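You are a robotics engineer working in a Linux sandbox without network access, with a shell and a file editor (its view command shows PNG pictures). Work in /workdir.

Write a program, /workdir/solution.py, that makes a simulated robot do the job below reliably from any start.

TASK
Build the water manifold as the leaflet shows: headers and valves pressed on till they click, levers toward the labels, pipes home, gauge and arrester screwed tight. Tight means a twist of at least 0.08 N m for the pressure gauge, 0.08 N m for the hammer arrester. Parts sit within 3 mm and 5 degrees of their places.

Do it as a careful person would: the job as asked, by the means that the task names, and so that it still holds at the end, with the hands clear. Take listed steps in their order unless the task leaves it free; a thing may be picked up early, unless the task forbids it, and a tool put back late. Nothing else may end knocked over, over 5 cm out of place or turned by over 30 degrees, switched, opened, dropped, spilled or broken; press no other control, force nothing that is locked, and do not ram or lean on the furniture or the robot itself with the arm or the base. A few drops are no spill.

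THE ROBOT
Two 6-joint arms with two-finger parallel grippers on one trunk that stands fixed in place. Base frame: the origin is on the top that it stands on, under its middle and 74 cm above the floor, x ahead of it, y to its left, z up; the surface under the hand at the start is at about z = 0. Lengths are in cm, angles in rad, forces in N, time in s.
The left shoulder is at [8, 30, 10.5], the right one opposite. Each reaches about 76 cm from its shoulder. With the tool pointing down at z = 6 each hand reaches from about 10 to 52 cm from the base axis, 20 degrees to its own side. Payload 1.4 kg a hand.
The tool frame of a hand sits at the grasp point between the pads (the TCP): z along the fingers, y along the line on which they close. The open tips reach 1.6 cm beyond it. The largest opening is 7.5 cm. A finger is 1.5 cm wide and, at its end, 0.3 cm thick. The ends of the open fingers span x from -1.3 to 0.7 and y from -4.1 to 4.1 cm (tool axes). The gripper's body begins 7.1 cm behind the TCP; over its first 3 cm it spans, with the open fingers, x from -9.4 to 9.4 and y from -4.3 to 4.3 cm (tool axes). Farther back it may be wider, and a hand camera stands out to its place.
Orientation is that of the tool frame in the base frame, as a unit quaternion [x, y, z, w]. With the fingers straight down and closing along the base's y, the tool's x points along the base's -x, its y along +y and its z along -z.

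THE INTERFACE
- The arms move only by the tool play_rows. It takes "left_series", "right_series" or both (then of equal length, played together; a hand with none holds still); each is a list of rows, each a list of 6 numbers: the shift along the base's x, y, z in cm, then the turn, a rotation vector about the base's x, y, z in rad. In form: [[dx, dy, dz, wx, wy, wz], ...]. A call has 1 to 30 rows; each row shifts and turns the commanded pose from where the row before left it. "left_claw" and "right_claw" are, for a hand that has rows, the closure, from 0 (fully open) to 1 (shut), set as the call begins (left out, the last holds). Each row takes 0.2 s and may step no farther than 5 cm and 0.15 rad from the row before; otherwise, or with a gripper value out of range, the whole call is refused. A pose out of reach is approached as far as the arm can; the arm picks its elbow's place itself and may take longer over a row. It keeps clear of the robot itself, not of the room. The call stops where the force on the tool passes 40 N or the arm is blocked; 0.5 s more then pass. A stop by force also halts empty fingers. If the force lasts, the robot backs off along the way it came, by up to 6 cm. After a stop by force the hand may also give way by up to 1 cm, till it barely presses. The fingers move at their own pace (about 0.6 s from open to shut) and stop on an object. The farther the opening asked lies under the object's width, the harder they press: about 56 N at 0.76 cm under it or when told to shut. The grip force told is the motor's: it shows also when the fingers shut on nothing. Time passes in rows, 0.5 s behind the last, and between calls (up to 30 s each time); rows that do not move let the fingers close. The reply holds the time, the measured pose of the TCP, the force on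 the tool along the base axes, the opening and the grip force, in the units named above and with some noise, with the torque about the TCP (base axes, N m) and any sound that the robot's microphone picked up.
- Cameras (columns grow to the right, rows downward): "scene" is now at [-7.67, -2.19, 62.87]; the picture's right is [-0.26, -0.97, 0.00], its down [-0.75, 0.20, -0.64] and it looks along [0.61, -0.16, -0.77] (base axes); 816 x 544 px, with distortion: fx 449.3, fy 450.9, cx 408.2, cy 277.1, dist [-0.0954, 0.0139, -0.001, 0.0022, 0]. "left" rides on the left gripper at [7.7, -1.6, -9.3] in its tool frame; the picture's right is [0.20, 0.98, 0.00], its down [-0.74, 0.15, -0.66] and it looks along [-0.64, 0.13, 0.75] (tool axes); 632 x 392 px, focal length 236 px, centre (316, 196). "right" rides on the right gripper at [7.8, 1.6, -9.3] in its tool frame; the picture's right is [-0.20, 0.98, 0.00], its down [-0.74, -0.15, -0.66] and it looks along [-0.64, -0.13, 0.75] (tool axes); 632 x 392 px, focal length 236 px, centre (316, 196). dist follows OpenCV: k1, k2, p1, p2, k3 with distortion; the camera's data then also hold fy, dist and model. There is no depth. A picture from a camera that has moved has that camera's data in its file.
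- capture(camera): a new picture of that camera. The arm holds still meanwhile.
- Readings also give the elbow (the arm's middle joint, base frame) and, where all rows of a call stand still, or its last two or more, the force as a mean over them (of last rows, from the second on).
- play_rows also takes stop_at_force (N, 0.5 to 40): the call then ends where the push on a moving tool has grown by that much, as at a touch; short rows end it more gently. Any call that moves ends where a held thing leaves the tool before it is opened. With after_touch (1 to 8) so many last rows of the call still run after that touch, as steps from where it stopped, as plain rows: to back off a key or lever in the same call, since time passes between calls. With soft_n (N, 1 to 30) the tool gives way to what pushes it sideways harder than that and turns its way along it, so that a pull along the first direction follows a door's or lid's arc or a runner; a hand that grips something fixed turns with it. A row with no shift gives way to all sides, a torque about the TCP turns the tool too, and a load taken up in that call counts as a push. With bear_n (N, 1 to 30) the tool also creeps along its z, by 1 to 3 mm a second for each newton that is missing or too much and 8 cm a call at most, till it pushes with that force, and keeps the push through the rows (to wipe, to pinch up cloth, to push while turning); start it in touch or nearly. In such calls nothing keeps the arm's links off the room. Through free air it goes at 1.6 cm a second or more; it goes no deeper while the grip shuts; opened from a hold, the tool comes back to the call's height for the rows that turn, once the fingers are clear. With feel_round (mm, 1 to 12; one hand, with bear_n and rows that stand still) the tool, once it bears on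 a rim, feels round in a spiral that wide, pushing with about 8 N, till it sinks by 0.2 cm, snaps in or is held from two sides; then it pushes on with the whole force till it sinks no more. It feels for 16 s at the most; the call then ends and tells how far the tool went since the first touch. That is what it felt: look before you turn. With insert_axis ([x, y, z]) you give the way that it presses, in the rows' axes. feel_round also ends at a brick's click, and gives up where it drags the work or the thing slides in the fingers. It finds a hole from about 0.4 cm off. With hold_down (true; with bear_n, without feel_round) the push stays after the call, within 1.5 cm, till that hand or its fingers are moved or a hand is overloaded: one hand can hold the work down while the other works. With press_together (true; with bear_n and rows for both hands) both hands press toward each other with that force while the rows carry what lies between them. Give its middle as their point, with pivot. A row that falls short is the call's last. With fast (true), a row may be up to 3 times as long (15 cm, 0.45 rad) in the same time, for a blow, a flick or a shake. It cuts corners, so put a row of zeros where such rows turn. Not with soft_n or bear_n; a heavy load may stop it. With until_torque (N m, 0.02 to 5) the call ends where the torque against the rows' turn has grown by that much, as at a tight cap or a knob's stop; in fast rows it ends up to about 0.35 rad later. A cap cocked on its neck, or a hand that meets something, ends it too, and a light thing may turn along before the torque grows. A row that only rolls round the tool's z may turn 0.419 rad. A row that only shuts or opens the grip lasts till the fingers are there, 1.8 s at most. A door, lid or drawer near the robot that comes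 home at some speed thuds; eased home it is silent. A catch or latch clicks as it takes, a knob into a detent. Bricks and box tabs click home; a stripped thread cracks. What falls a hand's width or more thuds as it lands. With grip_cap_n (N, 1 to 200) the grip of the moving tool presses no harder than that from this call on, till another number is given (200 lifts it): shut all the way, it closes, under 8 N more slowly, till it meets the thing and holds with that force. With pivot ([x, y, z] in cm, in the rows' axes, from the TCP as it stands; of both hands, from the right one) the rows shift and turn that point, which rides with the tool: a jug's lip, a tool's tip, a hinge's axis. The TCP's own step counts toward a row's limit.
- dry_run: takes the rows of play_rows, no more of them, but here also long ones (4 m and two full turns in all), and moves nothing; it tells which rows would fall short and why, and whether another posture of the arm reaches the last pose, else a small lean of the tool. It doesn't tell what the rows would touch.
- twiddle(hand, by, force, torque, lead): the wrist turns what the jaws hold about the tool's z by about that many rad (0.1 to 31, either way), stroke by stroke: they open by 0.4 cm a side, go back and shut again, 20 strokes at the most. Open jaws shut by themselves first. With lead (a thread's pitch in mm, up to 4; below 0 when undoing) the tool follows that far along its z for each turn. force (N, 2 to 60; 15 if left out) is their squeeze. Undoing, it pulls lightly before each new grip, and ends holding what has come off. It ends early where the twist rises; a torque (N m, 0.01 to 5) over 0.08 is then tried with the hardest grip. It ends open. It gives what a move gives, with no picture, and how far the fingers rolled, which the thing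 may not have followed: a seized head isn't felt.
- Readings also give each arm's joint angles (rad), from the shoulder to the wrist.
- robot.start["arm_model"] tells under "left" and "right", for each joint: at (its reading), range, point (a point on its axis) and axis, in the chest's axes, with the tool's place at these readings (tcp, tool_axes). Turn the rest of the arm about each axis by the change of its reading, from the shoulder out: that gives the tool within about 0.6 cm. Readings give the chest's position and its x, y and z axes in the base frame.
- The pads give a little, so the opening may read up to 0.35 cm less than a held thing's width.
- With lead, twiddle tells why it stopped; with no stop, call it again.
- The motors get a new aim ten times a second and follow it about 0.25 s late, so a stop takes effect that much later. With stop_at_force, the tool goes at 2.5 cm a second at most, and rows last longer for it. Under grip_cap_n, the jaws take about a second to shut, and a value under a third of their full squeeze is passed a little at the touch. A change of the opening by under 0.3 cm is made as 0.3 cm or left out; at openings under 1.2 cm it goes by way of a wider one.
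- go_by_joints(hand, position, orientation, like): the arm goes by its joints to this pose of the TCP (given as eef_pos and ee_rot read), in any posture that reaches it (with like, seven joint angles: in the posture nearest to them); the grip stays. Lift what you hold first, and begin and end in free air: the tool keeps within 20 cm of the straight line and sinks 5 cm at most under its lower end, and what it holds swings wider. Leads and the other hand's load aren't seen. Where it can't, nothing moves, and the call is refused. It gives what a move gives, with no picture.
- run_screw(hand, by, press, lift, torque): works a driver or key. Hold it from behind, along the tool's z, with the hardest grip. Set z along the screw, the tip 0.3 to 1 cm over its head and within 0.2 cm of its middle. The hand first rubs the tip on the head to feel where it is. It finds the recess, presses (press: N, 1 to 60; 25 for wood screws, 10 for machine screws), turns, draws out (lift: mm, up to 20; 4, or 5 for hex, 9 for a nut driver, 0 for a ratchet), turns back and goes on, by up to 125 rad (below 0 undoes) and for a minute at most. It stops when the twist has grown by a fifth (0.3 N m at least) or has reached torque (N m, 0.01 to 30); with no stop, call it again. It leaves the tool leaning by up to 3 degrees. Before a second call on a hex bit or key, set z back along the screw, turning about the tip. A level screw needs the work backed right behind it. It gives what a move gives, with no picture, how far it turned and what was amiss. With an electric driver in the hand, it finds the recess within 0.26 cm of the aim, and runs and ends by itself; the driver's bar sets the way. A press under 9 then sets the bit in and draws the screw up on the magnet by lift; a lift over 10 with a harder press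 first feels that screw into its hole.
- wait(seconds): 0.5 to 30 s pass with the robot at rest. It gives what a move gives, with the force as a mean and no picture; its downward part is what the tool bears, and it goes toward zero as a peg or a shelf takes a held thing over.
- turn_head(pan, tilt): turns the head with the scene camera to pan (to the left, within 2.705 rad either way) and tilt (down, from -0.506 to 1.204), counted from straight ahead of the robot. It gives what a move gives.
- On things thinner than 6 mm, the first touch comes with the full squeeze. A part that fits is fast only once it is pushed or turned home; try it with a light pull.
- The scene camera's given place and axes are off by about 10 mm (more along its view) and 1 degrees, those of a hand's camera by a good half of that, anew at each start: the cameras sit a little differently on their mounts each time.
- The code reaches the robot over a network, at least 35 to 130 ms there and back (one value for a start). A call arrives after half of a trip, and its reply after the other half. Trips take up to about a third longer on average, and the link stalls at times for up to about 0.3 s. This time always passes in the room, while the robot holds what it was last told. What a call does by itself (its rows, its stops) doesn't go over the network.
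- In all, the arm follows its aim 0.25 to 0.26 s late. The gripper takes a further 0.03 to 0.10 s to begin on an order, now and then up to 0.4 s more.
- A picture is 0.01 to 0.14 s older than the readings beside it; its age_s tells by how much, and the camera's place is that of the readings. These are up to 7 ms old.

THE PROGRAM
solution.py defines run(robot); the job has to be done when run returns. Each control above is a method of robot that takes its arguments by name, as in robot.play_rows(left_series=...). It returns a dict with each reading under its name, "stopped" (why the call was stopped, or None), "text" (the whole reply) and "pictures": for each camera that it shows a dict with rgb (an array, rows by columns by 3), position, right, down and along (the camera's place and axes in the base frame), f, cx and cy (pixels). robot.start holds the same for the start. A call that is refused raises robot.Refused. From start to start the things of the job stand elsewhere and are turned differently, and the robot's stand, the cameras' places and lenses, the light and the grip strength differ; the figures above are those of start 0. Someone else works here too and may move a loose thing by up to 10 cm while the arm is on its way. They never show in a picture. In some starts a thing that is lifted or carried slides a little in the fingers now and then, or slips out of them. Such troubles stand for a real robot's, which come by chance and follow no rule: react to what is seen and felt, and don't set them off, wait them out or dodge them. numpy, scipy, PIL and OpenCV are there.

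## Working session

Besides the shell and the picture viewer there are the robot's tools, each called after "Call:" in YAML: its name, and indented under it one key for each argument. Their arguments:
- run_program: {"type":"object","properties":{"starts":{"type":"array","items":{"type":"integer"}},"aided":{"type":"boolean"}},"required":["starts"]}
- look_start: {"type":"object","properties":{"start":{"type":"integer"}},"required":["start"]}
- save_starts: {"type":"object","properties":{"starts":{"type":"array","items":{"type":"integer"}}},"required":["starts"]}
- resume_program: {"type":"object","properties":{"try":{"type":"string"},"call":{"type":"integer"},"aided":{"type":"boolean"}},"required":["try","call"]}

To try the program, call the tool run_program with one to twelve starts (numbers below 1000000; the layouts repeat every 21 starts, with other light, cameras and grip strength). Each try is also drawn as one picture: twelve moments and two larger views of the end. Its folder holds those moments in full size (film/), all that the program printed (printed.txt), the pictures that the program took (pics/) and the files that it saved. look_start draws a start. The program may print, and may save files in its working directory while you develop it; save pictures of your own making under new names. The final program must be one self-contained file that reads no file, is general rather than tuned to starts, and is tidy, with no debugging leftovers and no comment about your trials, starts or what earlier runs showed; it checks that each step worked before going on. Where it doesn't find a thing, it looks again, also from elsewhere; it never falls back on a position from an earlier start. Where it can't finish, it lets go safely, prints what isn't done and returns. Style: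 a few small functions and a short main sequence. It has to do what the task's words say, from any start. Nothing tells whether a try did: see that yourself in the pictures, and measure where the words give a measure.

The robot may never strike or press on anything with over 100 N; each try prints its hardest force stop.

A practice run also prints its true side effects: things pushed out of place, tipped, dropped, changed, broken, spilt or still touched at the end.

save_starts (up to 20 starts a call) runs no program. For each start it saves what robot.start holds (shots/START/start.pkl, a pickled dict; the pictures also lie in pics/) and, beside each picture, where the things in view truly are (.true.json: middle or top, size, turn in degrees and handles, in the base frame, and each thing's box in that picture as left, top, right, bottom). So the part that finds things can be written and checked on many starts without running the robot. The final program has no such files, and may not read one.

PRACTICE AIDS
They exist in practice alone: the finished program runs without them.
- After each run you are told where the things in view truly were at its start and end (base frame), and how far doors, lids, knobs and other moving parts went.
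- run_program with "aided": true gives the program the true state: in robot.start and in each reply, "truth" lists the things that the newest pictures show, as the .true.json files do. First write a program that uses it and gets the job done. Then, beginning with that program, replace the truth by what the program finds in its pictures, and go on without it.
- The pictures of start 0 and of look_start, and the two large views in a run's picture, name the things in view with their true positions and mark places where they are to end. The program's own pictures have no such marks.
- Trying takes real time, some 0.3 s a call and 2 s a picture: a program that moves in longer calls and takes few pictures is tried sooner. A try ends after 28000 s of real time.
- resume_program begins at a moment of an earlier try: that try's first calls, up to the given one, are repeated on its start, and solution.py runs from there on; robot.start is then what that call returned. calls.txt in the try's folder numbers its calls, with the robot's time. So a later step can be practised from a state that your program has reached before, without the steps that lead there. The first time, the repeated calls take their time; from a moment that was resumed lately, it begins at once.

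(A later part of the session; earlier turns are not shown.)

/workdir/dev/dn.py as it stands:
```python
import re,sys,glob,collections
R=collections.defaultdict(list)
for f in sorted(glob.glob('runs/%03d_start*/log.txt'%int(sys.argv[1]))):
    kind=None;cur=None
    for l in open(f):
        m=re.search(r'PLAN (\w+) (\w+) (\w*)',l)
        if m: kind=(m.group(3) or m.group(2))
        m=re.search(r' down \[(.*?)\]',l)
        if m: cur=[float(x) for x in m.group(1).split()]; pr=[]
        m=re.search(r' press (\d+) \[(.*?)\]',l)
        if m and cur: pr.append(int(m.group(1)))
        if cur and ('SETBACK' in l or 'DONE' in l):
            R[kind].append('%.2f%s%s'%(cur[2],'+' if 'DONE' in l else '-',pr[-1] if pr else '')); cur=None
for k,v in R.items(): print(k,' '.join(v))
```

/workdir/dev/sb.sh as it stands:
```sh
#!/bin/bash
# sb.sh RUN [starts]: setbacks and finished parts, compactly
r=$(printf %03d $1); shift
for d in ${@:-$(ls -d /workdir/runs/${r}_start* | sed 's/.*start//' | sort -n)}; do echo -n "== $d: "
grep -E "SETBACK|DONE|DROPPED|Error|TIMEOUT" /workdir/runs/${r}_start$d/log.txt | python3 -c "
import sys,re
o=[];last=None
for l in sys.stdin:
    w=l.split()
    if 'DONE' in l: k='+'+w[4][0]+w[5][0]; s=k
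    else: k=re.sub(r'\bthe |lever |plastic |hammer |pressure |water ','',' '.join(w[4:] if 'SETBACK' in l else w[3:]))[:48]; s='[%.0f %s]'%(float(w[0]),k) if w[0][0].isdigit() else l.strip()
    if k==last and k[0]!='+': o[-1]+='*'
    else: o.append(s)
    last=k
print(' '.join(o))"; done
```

Call:
run_program:
  starts: [1,2,4,5,6,7,8,9,11,12,13,16]
  aided: true

```text
start 1: the program ran to its end; ended at 1269 s after 529 calls; force stops 0; side effects: none; picture: runs/023_start1/film.png
truly, at the start (base frame, cm): blue plastic pipe middle [40.8, -35.0, 5.4], turned -90.0 degrees; blue plastic pipe middle [40.8, -41.0, 5.4], turned -90.0 degrees; blue plastic pipe middle [40.8, -47.0, 5.4], turned -90.0 degrees; white plastic pipe middle [47.8, -35.0, 5.4], turned -90.0 degrees; red plastic pipe middle [47.8, -41.0, 5.4], turned -90.0 degrees; red plastic pipe middle [47.8, -47.0, 5.4], turned -90.0 degrees; cold water header middle [36.1, 13.5, 3.7], turned 0.0 degrees; pressure gauge middle [23.2, 28.1, 3.2], turned 112.0 degrees; blue lever valve middle [14.5, -53.8, 1.1], turned -149.0 degrees; blue lever valve middle [14.4, -19.5, 1.1], turned -106.0 degrees; blue lever valve middle [24.8, -50.6, 2.0], turned 62.0 degrees; blue lever valve middle [47.4, -30.9, 2.0], turned -87.0 degrees; hot water header middle [36.1, 20.5, 3.7], turned 0.0 degrees; hammer arrester middle [47.3, 31.3, 2.2], turned -50.0 degrees; red lever valve middle [33.8, -42.4, 2.0], turned 133.0 degrees; red lever valve middle [47.1, -57.5, 1.3], turned -42.0 degrees
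truly, at the end (base frame, cm): blue plastic pipe middle [40.8, -35.0, 5.4], turned -90.0 degrees; blue plastic pipe middle [40.8, -41.0, 5.4], turned -90.0 degrees; blue plastic pipe middle [40.8, -47.0, 5.4], turned -90.0 degrees; white plastic pipe middle [47.8, -35.0, 5.4], turned -90.0 degrees; red plastic pipe middle [47.8, -41.0, 5.4], turned -90.0 degrees; red plastic pipe middle [47.8, -47.0, 5.4], turned -90.0 degrees; cold water header middle [32.8, -9.5, 4.6], turned -90.0 degrees; pressure gauge middle [32.8, -24.0, 7.4], turned 80.0 degrees; blue lever valve middle [14.4, -19.5, 1.1], turned -106.0 degrees; blue lever valve middle [24.8, -50.6, 2.0], turned 62.0 degrees; blue lever valve middle [47.4, -30.9, 2.0], turned -87.0 degrees; hot water header middle [42.8, -4.0, 4.6], turned -90.0 degrees; hammer arrester middle [44.2, -21.1, 3.1], turned 7.0 degrees; red lever valve middle [33.8, -42.3, 2.0], turned 133.0 degrees; red lever valve middle [47.1, -57.5, 1.3], turned -42.0 degrees; black bar pull middle [23.0, 65.0, 8.5], turned -95.0 degrees
Stopped: the hammer arrester isn't where it was
Not done: hammer arrester, red lever valve, red lever valve, blue lever valve, blue lever valve, blue lever valve, blue lever valve, red plastic pipe, red plastic pipe, blue plastic pipe, blue plastic pipe, blue plastic pipe, white plastic pipe

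start 2: the program ran to its end; ended at 3025 s after 1223 calls; force stops 0; side effects: none; picture: runs/023_start2/film.png
truly, at the start (base frame, cm): blue plastic pipe middle [40.8, -35.0, 5.4], turned -90.0 degrees; blue plastic pipe middle [40.8, -41.0, 5.4], turned -90.0 degrees; blue plastic pipe middle [40.8, -47.0, 5.4], turned -90.0 degrees; white plastic pipe middle [47.8, -35.0, 5.4], turned -90.0 degrees; red plastic pipe middle [47.8, -41.0, 5.4], turned -90.0 degrees; red plastic pipe middle [47.8, -47.0, 5.4], turned -90.0 degrees; cold water header middle [36.1, 13.5, 3.7], turned 0.0 degrees; pressure gauge middle [27.5, 25.8, 3.2], turned -90.0 degrees; blue lever valve middle [16.9, -21.3, 1.6], turned -166.0 degrees; blue lever valve middle [16.8, -53.6, 1.1], turned -12.0 degrees; blue lever valve middle [30.6, -37.4, 2.0], turned 66.0 degrees; blue lever valve middle [31.3, -34.0, 4.3], turned -90.0 degrees; hot water header middle [46.1, 19.1, 2.5], turned 5.0 degrees; hammer arrester middle [39.0, 32.2, 2.2], turned 81.0 degrees; red lever valve middle [45.6, -52.5, 2.0], turned -104.0 degrees; red lever valve middle [37.7, -55.2, 1.7], turned -135.0 degrees
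truly, at the end (base frame, cm): blue plastic pipe middle [32.8, -12.2, 14.3], turned 63.0 degrees; blue plastic pipe middle [32.8, -6.7, 14.3], turned -80.0 degrees; blue plastic pipe middle [32.8, -1.1, 14.3], turned -95.0 degrees; white plastic pipe middle [32.8, -17.8, 14.3], turned -32.0 degrees; red plastic pipe middle [42.8, -1.2, 14.3], turned 29.0 degrees; red plastic pipe middle [49.5, -2.8, 2.2], turned -108.0 degrees; cold water header middle [32.8, -9.5, 4.6], turned -90.0 degrees; pressure gauge middle [32.8, -24.0, 7.4], turned 179.0 degrees; blue lever valve middle [32.3, -17.7, 8.6], turned -92.0 degrees; blue lever valve middle [32.3, -1.1, 8.6], turned -92.0 degrees; blue lever valve middle [32.3, -12.2, 8.6], turned -90.0 degrees; blue lever valve middle [32.3, -6.7, 8.6], turned -90.0 degrees; hot water header middle [42.8, -4.0, 4.6], turned -90.0 degrees; hammer arrester middle [42.8, -13.0, 9.8], turned 119.0 degrees; red lever valve middle [42.3, -6.6, 8.6], turned -92.0 degrees; red lever valve middle [42.3, -1.2, 8.6], turned -91.0 degrees
Stopped: the red plastic pipe can't be gripped
Not done: red plastic pipe

start 4: the program ran to its end; ended at 1348 s after 669 calls; force stops 0; side effects: pipe arrester is still touched; picture: runs/023_start4/film.png
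truly, at the start (base frame, cm): blue plastic pipe middle [40.8, -35.0, 5.4], turned -90.0 degrees; blue plastic pipe middle [40.8, -41.0, 5.4], turned -90.0 degrees; blue plastic pipe middle [40.8, -47.0, 5.4], turned -90.0 degrees; white plastic pipe middle [47.8, -35.0, 5.4], turned -90.0 degrees; red plastic pipe middle [47.8, -41.0, 5.4], turned -90.0 degrees; red plastic pipe middle [47.8, -47.0, 5.4], turned -90.0 degrees; cold water header middle [34.6, 13.5, 3.7], turned 4.0 degrees; pressure gauge middle [30.3, 28.5, 3.2], turned -90.0 degrees; blue lever valve middle [31.0, -50.3, 2.0], turned 67.0 degrees; blue lever valve middle [20.2, -57.1, 1.5], turned -33.0 degrees; blue lever valve middle [18.5, -19.6, 1.9], turned -145.0 degrees; blue lever valve middle [31.3, -34.0, 4.3], turned -90.0 degrees; hot water header middle [36.1, 20.5, 3.7], turned 0.0 degrees; hammer arrester middle [51.1, 24.2, 2.1], turned -103.0 degrees; red lever valve middle [53.6, -51.7, 2.0], turned 73.0 degrees; red lever valve middle [38.1, -53.6, 1.8], turned -93.0 degrees
truly, at the end (base frame, cm): blue plastic pipe middle [40.8, -35.0, 5.4], turned -90.0 degrees; blue plastic pipe middle [40.8, -41.0, 5.4], turned -90.0 degrees; blue plastic pipe middle [40.8, -47.0, 5.4], turned -90.0 degrees; white plastic pipe middle [47.8, -35.0, 5.4], turned -90.0 degrees; red plastic pipe middle [47.8, -41.0, 5.4], turned -90.0 degrees; red plastic pipe middle [47.8, -47.0, 5.4], turned -90.0 degrees; cold water header middle [32.8, -9.5, 4.6], turned -90.0 degrees; pressure gauge middle [30.3, 28.5, 3.2], turned -90.0 degrees; blue lever valve middle [31.0, -50.3, 2.0], turned 68.0 degrees; blue lever valve middle [20.2, -57.1, 1.5], turned -33.0 degrees; blue lever valve middle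 [18.3, -19.6, 1.9], turned -143.0 degrees; blue lever valve middle [31.3, -34.0, 4.3], turned -90.0 degrees; hot water header middle [42.8, -4.0, 4.6], turned -90.0 degrees; hammer arrester middle [43.1, -13.4, 15.3], turned -64.0 degrees; red lever valve middle [53.6, -51.7, 2.0], turned 72.0 degrees; red lever valve middle [38.1, -54.0, 1.7], turned -94.0 degrees
nch.done, step)), 16 * len(step))
                           ~~~~~~~^^^^^^^^^^^^^
  File "solution.py", line 1899, in advance
    if step and _S.t - _S.last > 700: LOG('TIMEOUT'); raise KeyboardInterrupt
                                                      ^^^^^^^^^^^^^^^^^^^^^^^
KeyboardInterrupt

start 5: the program ran to its end; ended at 3338 s after 1399 calls; force stops 0; side effects: none; picture: runs/023_start5/film.png
truly, at the start (base frame, cm): blue plastic pipe middle [40.8, -35.0, 5.4], turned -90.0 degrees; blue plastic pipe middle [40.8, -41.0, 5.4], turned -90.0 degrees; blue plastic pipe middle [40.8, -47.0, 5.4], turned -90.0 degrees; white plastic pipe middle [47.8, -35.0, 5.4], turned -90.0 degrees; red plastic pipe middle [47.8, -41.0, 5.4], turned -90.0 degrees; red plastic pipe middle [47.8, -47.0, 5.4], turned -90.0 degrees; cold water header middle [36.1, 13.5, 3.7], turned 0.0 degrees; pressure gauge middle [31.0, 30.5, 3.2], turned -45.0 degrees; blue lever valve middle [20.3, -18.0, 2.0], turned 171.0 degrees; blue lever valve middle [22.3, -36.0, 2.0], turned 0.0 degrees; blue lever valve middle [30.7, -56.0, 1.1], turned -95.0 degrees; blue lever valve middle [31.3, -34.0, 4.3], turned -90.0 degrees; hot water header middle [31.6, 21.6, 2.5], turned -173.0 degrees; hammer arrester middle [44.2, 28.7, 2.1], turned 90.0 degrees; red lever valve middle [43.6, -55.1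, 1.3], turned -82.0 degrees; red lever valve middle [35.9, -37.2, 2.0], turned -178.0 degrees
truly, at the end (base frame, cm): blue plastic pipe middle [32.7, -12.2, 14.3], turned -118.0 degrees; blue plastic pipe middle [32.8, -6.7, 14.3], turned -9.0 degrees; blue plastic pipe middle [32.8, -1.2, 14.3], turned -9.0 degrees; white plastic pipe middle [32.8, -17.7, 14.3], turned 76.0 degrees; red plastic pipe middle [42.8, -1.2, 14.3], turned 2.0 degrees; red plastic pipe middle [42.8, -6.7, 14.3], turned -126.0 degrees; cold water header middle [32.8, -9.5, 4.6], turned -90.0 degrees; pressure gauge middle [32.8, -24.0, 7.4], turned -13.0 degrees; blue lever valve middle [32.2, -6.7, 8.6], turned -89.0 degrees; blue lever valve middle [32.3, -12.2, 8.6], turned -89.0 degrees; blue lever valve middle [32.3, -17.7, 8.6], turned -89.0 degrees; blue lever valve middle [32.3, -1.2, 8.6], turned -89.0 degrees; hot water header middle [42.8, -4.0, 4.6], turned -90.0 degrees; hammer arrester middle [42.8, -13.0, 9.8], turned -165.0 degrees; red lever valve middle [42.3, -1.2, 8.6], turned -90.0 degrees; red lever valve middle [42.3, -6.7, 8.6], turned -90.0 degrees
The manifold is built.

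start 6: the program ran to its end; ended at 3741 s after 1433 calls; force stops 0; side effects: none; picture: runs/023_start6/film.png
truly, at the start (base frame, cm): blue plastic pipe middle [40.8, -35.0, 5.4], turned -90.0 degrees; blue plastic pipe middle [40.8, -41.0, 5.4], turned -90.0 degrees; blue plastic pipe middle [40.8, -47.0, 5.4], turned -90.0 degrees; white plastic pipe middle [47.8, -35.0, 5.4], turned -90.0 degrees; red plastic pipe middle [47.8, -41.0, 5.4], turned -90.0 degrees; red plastic pipe middle [47.8, -47.0, 5.4], turned -90.0 degrees; cold water header middle [36.1, 13.5, 3.7], turned 0.0 degrees; pressure gauge middle [27.2, 29.1, 3.2], turned -175.0 degrees; blue lever valve middle [18.4, -24.9, 1.7], turned -175.0 degrees; blue lever valve middle [16.4, -16.9, 1.1], turned 8.0 degrees; blue lever valve middle [25.8, -55.9, 1.1], turned 71.0 degrees; blue lever valve middle [36.2, -32.8, 2.0], turned 165.0 degrees; hot water header middle [36.1, 20.5, 3.7], turned 0.0 degrees; hammer arrester middle [52.1, 26.9, 2.1], turned -88.0 degrees; red lever valve middle [33.9, -40.6, 2.0], turned 137.0 degrees; red lever valve middle [52.0, -34.9, 2.1], turned -172.0 degrees
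truly, at the end (base frame, cm): blue plastic pipe middle [32.7, -12.2, 14.3], turned -113.0 degrees; blue plastic pipe middle [32.7, -1.2, 14.3], turned -136.0 degrees; blue plastic pipe middle [32.7, -6.7, 14.3], turned -155.0 degrees; white plastic pipe middle [32.7, -17.7, 14.3], turned 152.0 degrees; red plastic pipe middle [42.7, -6.7, 14.3], turned 160.0 degrees; red plastic pipe middle [42.7, -1.2, 14.3], turned -8.0 degrees; cold water header middle [32.7, -9.5, 4.6], turned -90.0 degrees; pressure gauge middle [32.7, -24.0, 7.4], turned 86.0 degrees; blue lever valve middle [32.2, -12.2, 8.6], turned -88.0 degrees; blue lever valve middle [32.2, -1.2, 8.6], turned -89.0 degrees; blue lever valve middle [32.2, -17.7, 8.6], turned -88.0 degrees; blue lever valve middle [32.2, -6.7, 8.6], turned -89.0 degrees; hot water header middle [42.7, -4.0, 4.6], turned -90.0 degrees; hammer arrester middle [42.8, -13.0, 9.8], turned 177.0 degrees; red lever valve middle [42.2, -1.2, 8.6], turned -87.0 degrees; red lever valve middle [42.2, -6.7, 8.6], turned -87.0 degrees
The manifold is built.

start 7: the program ran to its end; ended at 1939 s after 762 calls; force stops 0; side effects: none; picture: runs/023_start7/film.png
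truly, at the start (base frame, cm): blue plastic pipe middle [40.8, -35.0, 5.4], turned -90.0 degrees; blue plastic pipe middle [40.8, -41.0, 5.4], turned -90.0 degrees; blue plastic pipe middle [40.8, -47.0, 5.4], turned -90.0 degrees; white plastic pipe middle [47.8, -35.0, 5.4], turned -90.0 degrees; red plastic pipe middle [47.8, -41.0, 5.4], turned -90.0 degrees; red plastic pipe middle [47.8, -47.0, 5.4], turned -90.0 degrees; cold water header middle [36.1, 13.5, 3.7], turned 0.0 degrees; pressure gauge middle [22.6, 29.4, 3.2], turned 130.0 degrees; blue lever valve middle [21.6, -25.4, 2.0], turned -160.0 degrees; blue lever valve middle [22.3, -36.6, 2.0], turned -149.0 degrees; blue lever valve middle [17.8, -49.7, 1.3], turned 176.0 degrees; blue lever valve middle [50.4, -20.3, 2.0], turned 106.0 degrees; hot water header middle [33.7, 19.9, 2.5], turned 174.0 degrees; hammer arrester middle [46.6, 26.9, 2.1], turned 167.0 degrees; red lever valve middle [38.7, -52.2, 2.0], turned 41.0 degrees; red lever valve middle [51.4, -55.7, 1.3], turned -109.0 degrees
truly, at the end (base frame, cm): blue plastic pipe middle [40.8, -35.0, 5.4], turned -90.0 degrees; blue plastic pipe middle [40.8, -41.0, 5.4], turned -90.0 degrees; blue plastic pipe middle [40.8, -47.0, 5.4], turned -90.0 degrees; white plastic pipe middle [47.8, -35.0, 5.4], turned -90.0 degrees; red plastic pipe middle [47.8, -41.0, 5.4], turned -90.0 degrees; red plastic pipe middle [47.8, -47.0, 5.4], turned -90.0 degrees; cold water header middle [32.8, -9.5, 4.6], turned -90.0 degrees; pressure gauge middle [32.8, -24.0, 7.4], turned 74.0 degrees; blue lever valve middle [21.6, -25.4, 2.0], turned -160.0 degrees; blue lever valve middle [22.4, -36.6, 2.0], turned -149.0 degrees; blue lever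 valve middle [17.8, -49.7, 1.3], turned 176.0 degrees; blue lever valve middle [50.4, -20.3, 2.0], turned 106.0 degrees; hot water header middle [42.8, -4.0, 4.6], turned -90.0 degrees; hammer arrester middle [42.8, -13.0, 9.8], turned 160.0 degrees; red lever valve middle [42.3, -1.2, 8.6], turned -89.0 degrees; red lever valve middle [51.7, -56.0, 1.3], turned -109.0 degrees
Stopped: something is in the fingers' way
Not done: red lever valve, blue lever valve, blue lever valve, blue lever valve, blue lever valve, red plastic pipe, red plastic pipe, blue plastic pipe, blue plastic pipe, blue plastic pipe, white plastic pipe

start 8: the program ran to its end; ended at 3609 s after 1574 calls; force stops 0; side effects: pipe stub3 is still touched; picture: runs/023_start8/film.png
truly, at the start (base frame, cm): blue plastic pipe middle [40.8, -35.0, 5.4], turned -90.0 degrees; blue plastic pipe middle [40.8, -41.0, 5.4], turned -90.0 degrees; blue plastic pipe middle [40.8, -47.0, 5.4], turned -90.0 degrees; white plastic pipe middle [47.8, -35.0, 5.4], turned -90.0 degrees; red plastic pipe middle [47.8, -41.0, 5.4], turned -90.0 degrees; red plastic pipe middle [47.8, -47.0, 5.4], turned -90.0 degrees; cold water header middle [36.1, 13.5, 3.7], turned 0.0 degrees; pressure gauge middle [23.6, 21.3, 3.2], turned -46.0 degrees; blue lever valve middle [26.3, -36.1, 2.0], turned -6.0 degrees; blue lever valve middle [24.3, -55.7, 1.5], turned -98.0 degrees; blue lever valve middle [21.9, -45.6, 2.0], turned -117.0 degrees; blue lever valve middle [36.8, -34.3, 2.0], turned -6.0 degrees; hot water header middle [49.6, 23.4, 2.4], turned -174.0 degrees; hammer arrester middle [41.4, 31.8, 2.2], turned -119.0 degrees; red lever valve middle [36.4, -50.4, 2.0],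 turned -153.0 degrees; red lever valve middle [35.2, -40.0, 2.1], turned 54.0 degrees
truly, at the end (base frame, cm): blue plastic pipe middle [32.7, -12.1, 14.3], turned -170.0 degrees; blue plastic pipe middle [32.7, -6.7, 14.3], turned 31.0 degrees; blue plastic pipe middle [32.8, -1.2, 14.3], turned -130.0 degrees; white plastic pipe middle [32.1, -17.7, 22.0], turned -56.0 degrees; red plastic pipe middle [42.7, -1.2, 14.3], turned -56.0 degrees; red plastic pipe middle [42.7, -6.7, 14.3], turned -84.0 degrees; cold water header middle [32.8, -9.5, 4.6], turned -90.0 degrees; pressure gauge middle [32.7, -24.0, 7.4], turned -160.0 degrees; blue lever valve middle [32.2, -12.2, 8.6], turned -87.0 degrees; blue lever valve middle [32.2, -6.7, 8.6], turned -88.0 degrees; blue lever valve middle [32.3, -17.8, 8.7], turned -83.0 degrees; blue lever valve middle [32.3, -1.2, 8.6], turned -92.0 degrees; hot water header middle [42.8, -4.0, 4.6], turned -90.0 degrees; hammer arrester middle [42.7, -13.0, 9.8], turned -151.0 degrees; red lever valve middle [42.3, -1.2, 8.6], turned -88.0 degrees; red lever valve middle [42.2, -6.7, 8.6], turned -88.0 degrees
Stopped: no place for the white plastic pipe
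Not done: white plastic pipe

start 9: the program ran to its end; ended at 3472 s after 1233 calls; force stops 0; side effects: none; picture: runs/023_start9/film.png
truly, at the start (base frame, cm): blue plastic pipe middle [40.8, -35.0, 5.4], turned -90.0 degrees; blue plastic pipe middle [40.8, -41.0, 5.4], turned -90.0 degrees; blue plastic pipe middle [40.8, -47.0, 5.4], turned -90.0 degrees; white plastic pipe middle [47.8, -35.0, 5.4], turned -90.0 degrees; red plastic pipe middle [47.8, -41.0, 5.4], turned -90.0 degrees; red plastic pipe middle [47.8, -47.0, 5.4], turned -90.0 degrees; cold water header middle [36.1, 13.5, 3.7], turned 0.0 degrees; pressure gauge middle [21.9, 30.0, 3.2], turned -15.0 degrees; blue lever valve middle [17.5, -14.9, 1.7], turned -127.0 degrees; blue lever valve middle [23.3, -20.0, 2.1], turned 131.0 degrees; blue lever valve middle [17.8, -24.9, 1.3], turned 174.0 degrees; blue lever valve middle [35.9, -34.2, 2.0], turned -53.0 degrees; hot water header middle [38.6, 27.3, 2.5], turned -87.0 degrees; hammer arrester middle [45.9, 28.1, 2.2], turned -39.0 degrees; red lever valve middle [53.3, -51.3, 1.9], turned 40.0 degrees; red lever valve middle [37.9, -52.8, 2.0], turned 89.0 degrees
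truly, at the end (base frame, cm): blue plastic pipe middle [40.8, -35.0, 5.4], turned -90.0 degrees; red plastic pipe middle [22.4, -15.0, 5.4], turned -44.0 degrees; cold water header middle [32.8, -9.5, 4.6], turned -90.0 degrees; pressure gauge middle [32.8, -24.0, 7.4], turned -135.0 degrees; blue lever valve middle [32.3, -12.2, 8.6], turned -90.0 degrees; blue lever valve middle [32.3, -6.7, 8.6], turned -90.0 degrees; blue lever valve middle [17.8, -24.9, 1.3], turned 174.0 degrees; blue lever valve middle [32.3, -0.9, 8.6], turned -115.0 degrees; hot water header middle [42.8, -4.0, 4.6], turned -90.0 degrees; hammer arrester middle [42.8, -13.0, 9.8], turned 153.0 degrees; red lever valve middle [42.3, -6.7, 8.6], turned -89.0 degrees; red lever valve middle [42.3, -1.1, 8.6], turned -91.0 degrees; manifold mounting plate middle [36.3, -10.0, 2.7], turned -90.0 degrees; plumbing parts board middle [36.3, -10.0, 1.4], turned -90.0 degrees; cabinet hinge carton middle [7.0, 73.0, 9.3], turned -180.0 degrees; water manifold leaflet middle [64.0, -10.0, 13.3], turned -90.0 degrees
nch.done, step)), 16 * len(step))
                           ~~~~~~~^^^^^^^^^^^^^
  File "solution.py", line 1899, in advance
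    if step and _S.t - _S.last > 700: LOG('TIMEOUT'); raise KeyboardInterrupt
                                                      ^^^^^^^^^^^^^^^^^^^^^^^
KeyboardInterrupt

start 11: the program ran to its end; ended at 4133 s after 1666 calls; force stops 0; side effects: pipe stub3 is still touched; picture: runs/023_start11/film.png
truly, at the start (base frame, cm): blue plastic pipe middle [40.8, -35.0, 5.4], turned -90.0 degrees; blue plastic pipe middle [40.8, -41.0, 5.4], turned -90.0 degrees; blue plastic pipe middle [40.8, -47.0, 5.4], turned -90.0 degrees; white plastic pipe middle [47.8, -35.0, 5.4], turned -90.0 degrees; red plastic pipe middle [47.8, -41.0, 5.4], turned -90.0 degrees; red plastic pipe middle [47.8, -47.0, 5.4], turned -90.0 degrees; cold water header middle [36.1, 13.5, 3.7], turned 0.0 degrees; pressure gauge middle [21.5, 32.0, 3.2], turned 156.0 degrees; blue lever valve middle [28.0, -42.6, 2.0], turned -62.0 degrees; blue lever valve middle [17.5, -19.2, 1.7], turned 133.0 degrees; blue lever valve middle [27.8, -47.5, 2.0], turned 121.0 degrees; blue lever valve middle [50.5, -22.5, 2.0], turned 73.0 degrees; hot water header middle [36.1, 20.5, 3.7], turned 0.0 degrees; hammer arrester middle [50.8, 28.3, 2.1], turned -103.0 degrees; red lever valve middle [53.8, -43.8, 1.7], turned -7.0 degrees; red lever valve middle [41.7, -56.9, 1.5], turned -134.0 degrees
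truly, at the end (base frame, cm): blue plastic pipe middle [32.9, -12.2, 14.3], turned -142.0 degrees; blue plastic pipe middle [32.9, -1.1, 14.3], turned -38.0 degrees; blue plastic pipe middle [32.9, -6.7, 14.3], turned -122.0 degrees; white plastic pipe middle [33.0, -17.6, 21.4], turned -132.0 degrees; red plastic pipe middle [42.9, -6.7, 14.3], turned 104.0 degrees; red plastic pipe middle [42.9, -1.2, 14.3], turned -104.0 degrees; cold water header middle [32.9, -9.5, 4.6], turned -90.0 degrees; pressure gauge middle [32.9, -24.0, 7.4], turned -169.0 degrees; blue lever valve middle [32.4, -6.6, 8.6], turned -93.0 degrees; blue lever valve middle [32.4, -1.2, 8.6], turned -91.0 degrees; blue lever valve middle [32.4, -17.6, 8.6], turned -94.0 degrees; blue lever valve middle [32.4, -12.1, 8.6], turned -92.0 degrees; hot water header middle [42.9, -4.0, 4.6], turned -90.0 degrees; hammer arrester middle [42.9, -13.0, 9.8], turned 175.0 degrees; red lever valve middle [42.4, -6.7, 8.6], turned -89.0 degrees; red lever valve middle [42.4, -1.2, 8.6], turned -91.0 degrees
nch.done, step)), 16 * len(step))
                           ~~~~~~~^^^^^^^^^^^^^
  File "solution.py", line 1899, in advance
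    if step and _S.t - _S.last > 700: LOG('TIMEOUT'); raise KeyboardInterrupt
                                                      ^^^^^^^^^^^^^^^^^^^^^^^
KeyboardInterrupt

start 12: the program ran to its end; ended at 4236 s after 1770 calls; force stops 2, the hardest at 40 N; side effects: pipe stub3 is still touched; picture: runs/023_start12/film.png
truly, at the start (base frame, cm): blue plastic pipe middle [40.8, -35.0, 5.4], turned -90.0 degrees; blue plastic pipe middle [40.8, -41.0, 5.4], turned -90.0 degrees; blue plastic pipe middle [40.8, -47.0, 5.4], turned -90.0 degrees; white plastic pipe middle [47.8, -35.0, 5.4], turned -90.0 degrees; red plastic pipe middle [47.8, -41.0, 5.4], turned -90.0 degrees; red plastic pipe middle [47.8, -47.0, 5.4], turned -90.0 degrees; cold water header middle [36.1, 13.5, 3.7], turned 0.0 degrees; pressure gauge middle [27.1, 24.0, 3.2], turned 155.0 degrees; blue lever valve middle [20.1, -14.1, 2.0], turned -98.0 degrees; blue lever valve middle [23.7, -56.2, 1.6], turned -166.0 degrees; blue lever valve middle [21.5, -32.8, 2.0], turned -85.0 degrees; blue lever valve middle [34.0, -32.5, 2.0], turned 16.0 degrees; hot water header middle [38.1, 32.6, 2.4], turned 94.0 degrees; hammer arrester middle [44.3, 32.2, 2.1], turned 9.0 degrees; red lever valve middle [52.1, -37.8, 2.0], turned 160.0 degrees; red lever valve middle [35.0, -55.4, 1.5], turned -102.0 degrees
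truly, at the end (base frame, cm): blue plastic pipe middle [32.8, -1.2, 14.3], turned -111.0 degrees; blue plastic pipe middle [32.7, -12.2, 14.3], turned 17.0 degrees; blue plastic pipe middle [32.8, -6.7, 14.3], turned -71.0 degrees; white plastic pipe middle [33.5, -18.4, 15.8], turned 133.0 degrees; red plastic pipe middle [42.8, -6.7, 14.3], turned -141.0 degrees; cold water header middle [32.7, -9.5, 4.6], turned -90.0 degrees; pressure gauge middle [32.7, -24.0, 7.4], turned 145.0 degrees; blue lever valve middle [32.2, -1.2, 8.6], turned -90.0 degrees; blue lever valve middle [32.3, -17.8, 8.7], turned -85.0 degrees; blue lever valve middle [32.2, -12.2, 8.6], turned -91.0 degrees; blue lever valve middle [32.2, -6.7, 8.6], turned -90.0 degrees; hot water header middle [42.8, -4.0, 4.6], turned -90.0 degrees; hammer arrester middle [42.7, -13.0, 9.8], turned -45.0 degrees; red lever valve middle [42.2, -6.7, 8.6], turned -89.0 degrees; plumbing parts board middle [36.3, -10.0, 1.4], turned -90.0 degrees; manifold mounting plate middle [36.2, -10.0, 2.7], turned -90.0 degrees
nch.done, step)), 16 * len(step))
                           ~~~~~~~^^^^^^^^^^^^^
  File "solution.py", line 1899, in advance
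    if step and _S.t - _S.last > 700: LOG('TIMEOUT'); raise KeyboardInterrupt
                                                      ^^^^^^^^^^^^^^^^^^^^^^^
KeyboardInterrupt

start 13: the program ran to its end; ended at 3321 s after 1422 calls; force stops 0; side effects: pipe stub3 is still touched; picture: runs/023_start13/film.png
truly, at the start (base frame, cm): blue plastic pipe middle [40.8, -35.0, 5.4], turned -90.0 degrees; blue plastic pipe middle [40.8, -41.0, 5.4], turned -90.0 degrees; blue plastic pipe middle [40.8, -47.0, 5.4], turned -90.0 degrees; white plastic pipe middle [47.8, -35.0, 5.4], turned -90.0 degrees; red plastic pipe middle [47.8, -41.0, 5.4], turned -90.0 degrees; red plastic pipe middle [47.8, -47.0, 5.4], turned -90.0 degrees; cold water header middle [39.5, 33.3, 3.7], turned 7.0 degrees; pressure gauge middle [19.7, 1.8, 3.2], turned -135.0 degrees; blue lever valve middle [22.9, -28.7, 2.0], turned -38.0 degrees; blue lever valve middle [18.9, -56.4, 1.1], turned -120.0 degrees; blue lever valve middle [14.4, -32.9, 1.1], turned -160.0 degrees; blue lever valve middle [34.2, -34.0, 2.0], turned -176.0 degrees; hot water header middle [32.0, 22.9, 2.5], turned -18.0 degrees; hammer arrester middle [49.6, 22.7, 2.2], turned 154.0 degrees; red lever valve middle [37.8, -55.2, 1.7], turned -29.0 degrees; red lever valve middle [34.8, -50.4, 2.0], turned -61.0 degrees
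truly, at the end (base frame, cm): blue plastic pipe middle [32.8, -12.1, 14.3], turned -89.0 degrees; blue plastic pipe middle [32.8, -6.7, 14.3], turned -85.0 degrees; blue plastic pipe middle [32.8, -1.1, 14.3], turned -69.0 degrees; white plastic pipe middle [30.4, -18.1, 20.1], turned -90.0 degrees; red plastic pipe middle [42.8, -1.2, 14.3], turned -1.0 degrees; red plastic pipe middle [42.8, -6.6, 14.3], turned -126.0 degrees; cold water header middle [32.8, -9.5, 4.6], turned -90.0 degrees; pressure gauge middle [32.8, -24.0, 7.4], turned 58.0 degrees; blue lever valve middle [32.3, -6.7, 8.6], turned -89.0 degrees; blue lever valve middle [32.2, -12.2, 8.6], turned -89.0 degrees; blue lever valve middle [32.3, -1.2, 8.6], turned -90.0 degrees; blue lever valve middle [32.2, -17.7, 8.6], turned -91.0 degrees; hot water header middle [42.8, -4.0, 4.6], turned -90.0 degrees; hammer arrester middle [42.7, -13.0, 9.8], turned -148.0 degrees; red lever valve middle [42.3, -6.4, 8.6], turned -116.0 degrees; red lever valve middle [42.3, -1.2, 8.6], turned -91.0 degrees
nch.done, step)), 16 * len(step))
                           ~~~~~~~^^^^^^^^^^^^^
  File "solution.py", line 1899, in advance
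    if step and _S.t - _S.last > 700: LOG('TIMEOUT'); raise KeyboardInterrupt
                                                      ^^^^^^^^^^^^^^^^^^^^^^^
KeyboardInterrupt

start 16: the program ran to its end; ended at 3155 s after 1365 calls; force stops 0; side effects: pipe stub4 is still touched; picture: runs/023_start16/film.png
truly, at the start (base frame, cm): blue plastic pipe middle [40.8, -35.0, 5.4], turned -90.0 degrees; blue plastic pipe middle [40.8, -41.0, 5.4], turned -90.0 degrees; blue plastic pipe middle [40.8, -47.0, 5.4], turned -90.0 degrees; white plastic pipe middle [47.8, -35.0, 5.4], turned -90.0 degrees; red plastic pipe middle [47.8, -41.0, 5.4], turned -90.0 degrees; red plastic pipe middle [47.8, -47.0, 5.4], turned -90.0 degrees; cold water header middle [36.1, 13.5, 3.7], turned 0.0 degrees; pressure gauge middle [27.1, 31.9, 3.2], turned 62.0 degrees; blue lever valve middle [16.1, -30.5, 1.5], turned 141.0 degrees; blue lever valve middle [17.1, -18.4, 1.3], turned 164.0 degrees; blue lever valve middle [19.8, -56.8, 1.1], turned -74.0 degrees; blue lever valve middle [33.9, -30.6, 2.0], turned 57.0 degrees; hot water header middle [36.1, 20.5, 3.7], turned 0.0 degrees; hammer arrester middle [46.1, 30.4, 2.2], turned 13.0 degrees; red lever valve middle [34.0, -55.4, 1.4], turned -90.0 degrees; red lever valve middle [45.4, -56.8, 1.5], turned -53.0 degrees
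truly, at the end (base frame, cm): blue plastic pipe middle [40.8, -35.0, 5.4], turned -90.0 degrees; blue plastic pipe middle [40.8, -41.0, 5.4], turned -90.0 degrees; blue plastic pipe middle [40.8, -47.0, 5.4], turned -90.0 degrees; white plastic pipe middle [47.8, -35.0, 5.4], turned -90.0 degrees; red plastic pipe middle [42.7, -1.1, 21.9], turned -79.0 degrees; cold water header middle [32.8, -9.5, 4.6], turned -90.0 degrees; pressure gauge middle [32.9, -24.0, 7.4], turned 90.0 degrees; blue lever valve middle [32.3, -17.7, 8.6], turned -88.0 degrees; blue lever valve middle [32.3, -6.7, 8.6], turned -89.0 degrees; blue lever valve middle [32.3, -12.2, 8.6], turned -88.0 degrees; blue lever valve middle [32.3, -1.2, 8.6], turned -89.0 degrees; hot water header middle [42.8, -4.0, 4.6], turned -90.0 degrees; hammer arrester middle [42.9, -13.0, 9.8], turned -35.0 degrees; red lever valve middle [42.3, -6.7, 8.6], turned -88.0 degrees; red lever valve middle [42.3, -1.2, 8.6], turned -87.0 degrees; manifold mounting plate middle [36.3, -10.0, 2.7], turned -90.0 degrees
nch.done, step)), 16 * len(step))
                           ~~~~~~~^^^^^^^^^^^^^
  File "solution.py", line 1899, in advance
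    if step and _S.t - _S.last > 700: LOG('TIMEOUT'); raise KeyboardInterrupt
                                                      ^^^^^^^^^^^^^^^^^^^^^^^
KeyboardInterrupt
```

```bash
cd /workdir; dev/sb.sh 23 | cut -c1-1500; python3 dev/dn.py 23
```

```text
== 1: +hw [248 cold header isn't where it was] +cw [574 arrester didn't go in]* +ha [794 arrester isn't on its stud] +pg +pg [1136 arrester isn't where it was]***
== 2: [188 stopped in row 5 (left hand): held thing left to] [188 DROPPED [48.83 18.59 8.72]] +hw +cw [488 DROPPED [40.12 32.46 6.18]] +ha +ha +pg +pg +rl +rl +bl +bl +bl [2105 something is in fingers' way]* [2260 stopped in row 13 (right hand): held thing left ] [2260 DROPPED [ 35.13 -17.04 20.13]] [2305 something is in fingers' way] +bl [2520 plate can't be made out]* +rp +bp +bp +bp +wp [2919 red pipe can't be gripped]************************************************************************
== 4: [236 hot header can't be lined up]* [330 stopped in row 3 (left hand): arm was blocked (h]** +hw +cw [664 stopped in row 6 (left hand): held thing left to] [665 DROPPED [50.46 24.38 5.97]] [923 arrester didn't go in]*** [1348 TIMEOUT] if step and _S.t - _S.last > 700: LOG('TIMEOUT'); raise KeyboardInterrupt
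== 5: [249 stopped in row 5 (right hand): held thing left t] [250 DROPPED [23.85 -0.38 9.35]] [366 stopped in row 8 (right hand): held thing left t] [367 DROPPED [ 39.82 -11.51 14.8 ]] +hw [590 stopped in row 3 (left hand): arm was blocked; c] +cw +ha +ha +pg [1384 stopped in row 1 (right hand): held thing left t] +pg [1590 red valve isn't where it was] [1622 red valve isn't what it seemed] +rl +rl +bl [2140 something is in fingers' way] +bl +bl [2478 something is in fingers' way] +bl +rp +rp +bp +bp +bp [3138 white pipe can't be made out in fingers] [3182 white pipe isn't where it was] +wp
== 6: +hw [386 stopped in row 3 (left hand): arm was blocked; c] [436 stopped in row 3 (left hand): arm was blocked (h] +cw +ha +ha +pg +pg +rl +rl +bl [2358 something is in fingers' way]* +bl +bl [2804 something is in fingers' way] [2921 blue valve isn't where it was] +bl +rp +rp +bp +bp +bp [3686 white pipe can't be made out in fingers] +wp
== 7: [279 stopped in row 3 (left hand): arm was blocked (h] +hw +cw +ha +ha +pg +pg +rl [1449 something is in fingers' way]* [1536 right hand doesn't get to its place] [1583 something is in fingers' way]** [1748 red valve isn't where it was] [1789 something is in fingers' way] [1828 right hand doesn't get to its place] [1874 something is in fingers' way]*
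== 8: +hw [370 stopped in row 3 (left hand): arm was blocked; c]* [467 right hand doesn't get to its place] [567 stopped in row 3 (left hand): arm was blocked; c] [629 stopped in row 5 (right hand): held thing left t] [630 DROPPED [24.84 -8.16 9.06]] +cw +ha +ha +pg +pg +rl +rl +bl +bl [2221 blue valve isn't where it was] [2295 out of reach] [2338 blue valve isn't where it was] +bl [2522 something is in fingers' way] [2669 stopped in row 5 (right hand): held thing left t] [2670 DROPPED [24.56 -9.28 8.26]] +bl +rp [2950 red pipe can't be lined up] +rp +bp +bp +bp [3297 white pipe can't be made out in fingers]* [3342 no place for white pipe]********************************************************************************
== 9: +hw +cw +ha +ha +pg +pg +rl [1558 red valve isn't where it was] [1679 fingers missed red valve] [1874 red valve isn't where it was] +rl [2017 right hand doesn't get to its place]* +bl [2339 stopped in row 6 (left hand): held thing left to] [2340 DROPPED [24.05 8.93 6.13]] +bl [2634 no clear way for right arm] [2686 blue valve isn't where it was] +bl [2794 right hand doesn't get to its place]* [3472 TIMEOUT] if step and _S.t - _S.last > 700: LOG('TIMEOUT'); raise KeyboardInterrupt
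== 11: [202 hot header isn't where it was] +hw +cw +ha +ha +pg +pg +rl +rl +bl [2041 blue valve isn't where it was] +bl +bl [2540 blue valve isn't where it was] +bl [2842 stopped in row 7 (right hand): arm was blocked; ] [2873 red pipe isn't where it was]* +rp +rp +bp +bp +bp [3558 white pipe didn't go in]**** [4133 TIMEOUT] if step and _S.t - _S.last > 700: LOG('TIMEOUT'); raise KeyboardInterrupt
== 12: +hw +cw +ha +ha [894 gauge isn't where it was] +pg +pg +rl +rl +bl [2236 stopped in row 5 (right hand): held thing left t] [2237 DROPPED [ 13.96 -48.6 5.7 ]] +bl +bl [2764 something is in fingers' way] +bl +rp +rp +bp +bp [3456 blue pipe didn't go in] +bp [3565 white pipe can't be made out in fingers]** [3604 white pipe isn't where it was] [3810 stopped in row 8 (right hand): force on tool pas] [3873 fingers missed white pipe] [4060 white pipe didn't go in]* [4236 TIMEOUT] if step and _S.t - _S.last > 700: LOG('TIMEOUT'); raise KeyboardInterrupt
== 13: +hw +cw +ha +ha +pg +pg +rl [1237 red valve isn't where it was] +rl +bl +bl [1802 something is in fingers' way] +bl +bl +rp +rp +bp +bp +bp [2698 white pipe can't be made out in fingers] [2851 white pipe can't be lined up]** [3030 white pipe can't be made out in fingers]* [3220 white pipe didn't go in] [3321 white pipe didn't go home] [3321 TIMEOUT] if step and _S.t - _S.last > 700: LOG('TIMEOUT'); raise KeyboardInterrupt
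== 16: [190 stopped in row 5 (left hand): held thing left to] [190 DROPPED [39.16 19.61 14.66]] +hw [300 stopped in row 5 (left hand): held thing left to] [301 DROPPED [37.77 12.87 9.75]] +cw +ha +ha +pg +pg +rl +rl [1492 something is in fingers' way] +bl +bl +bl [2176 left hand doesn't get to its place] +bl [2548 red pipe didn't go in]* [2826 red pipe can't be lined up] [3012 red pipe didn't go in]* [3155 TIMEOUT] if step and _S.t - _S.last > 700: LOG('TIMEOUT'); raise KeyboardInterrupt
header 1.00+28 1.28+28 1.16+24 1.01+28 1.34+38 1.24+24 1.33+24 1.17+28 1.25+28 0.59+28 1.34+28 1.16+28 1.27-32 1.18-32 1.38-32 0.98+35 1.31+28 1.01+38 1.02-35 1.12+28 1.20+24 1.15-35 1.10-35 0.98+24 1.06-32 1.21+35 0.43+28 1.07+28 0.90-35 0.53-35 0.30-35 1.17+28 1.23+28 0.87+28
arrester 0.74- 0.74- 0.72+ 0.54+ 0.52+ 0.53+ 0.53+ 0.58+ 1.05- 1.04- 0.89- 0.89- 0.55+ 0.52+ 0.51+ 0.53+ 0.57+
gauge 0.52+ 0.48+ 0.32+ 0.39+ 0.52+ 0.48+ 0.49+ 0.48+ 0.48+ 0.49+ 0.49+
valve 1.44+24 1.44+24 1.45+24 1.39+24 1.50+28 1.45+24 1.47+24 1.47+15 1.43+24 1.56+24 1.38+24 1.41+24 1.37+24 1.39+24 1.48+24 1.50+20 1.43+28 1.49+28 1.34+24 1.41+24 1.51+24 1.48+24 1.53+24 1.41+32 1.31+28 1.46+24 1.40+24 1.46+24 1.43+28 1.33+28 1.40+24 1.36+24 1.41+24 1.29+24 1.54+28 1.40+24 1.47+24 1.38+28 1.47+24 1.41+24 1.32+24 1.33+24 1.31+24 1.43+24 1.39+24 1.48+24 1.42+24 1.40+24 1.41+28 1.45+24 1.45+24 1.52+24 1.48+28 1.39+24
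pipe 0.90-32 1.18+24 1.00+24 1.19+24 0.81+24 0.97+24 1.93- 2.39- 2.42- 1.97- 2.41- 0.70+24 0.66+24 0.88+24 0.95+24 1.66- 0.61+24 0.85-41 2.40- 1.76- 0.87+24 0.94+24 0.90+24 1.00+24 0.86+24 4.35- 3.21- 3.32- 1.25- 1.24- 1.23- 1.19-44 1.78- 1.44- 1.46- 1.44- 2.14- 1.14-24 1.16+24 0.77+24 1.10+24 0.96+24 1.06+24 0.95+24 0.98+24 1.06+24 0.92+24 0.60+24 1.67- 0.94+24 0.93+24 0.90+24 1.03+24 0.98+24 0.75+24 1.05-24 1.02+24 0.82+24 0.47+24 0.80+24 0.85+24 0.86+24 1.20-24 2.05-
```

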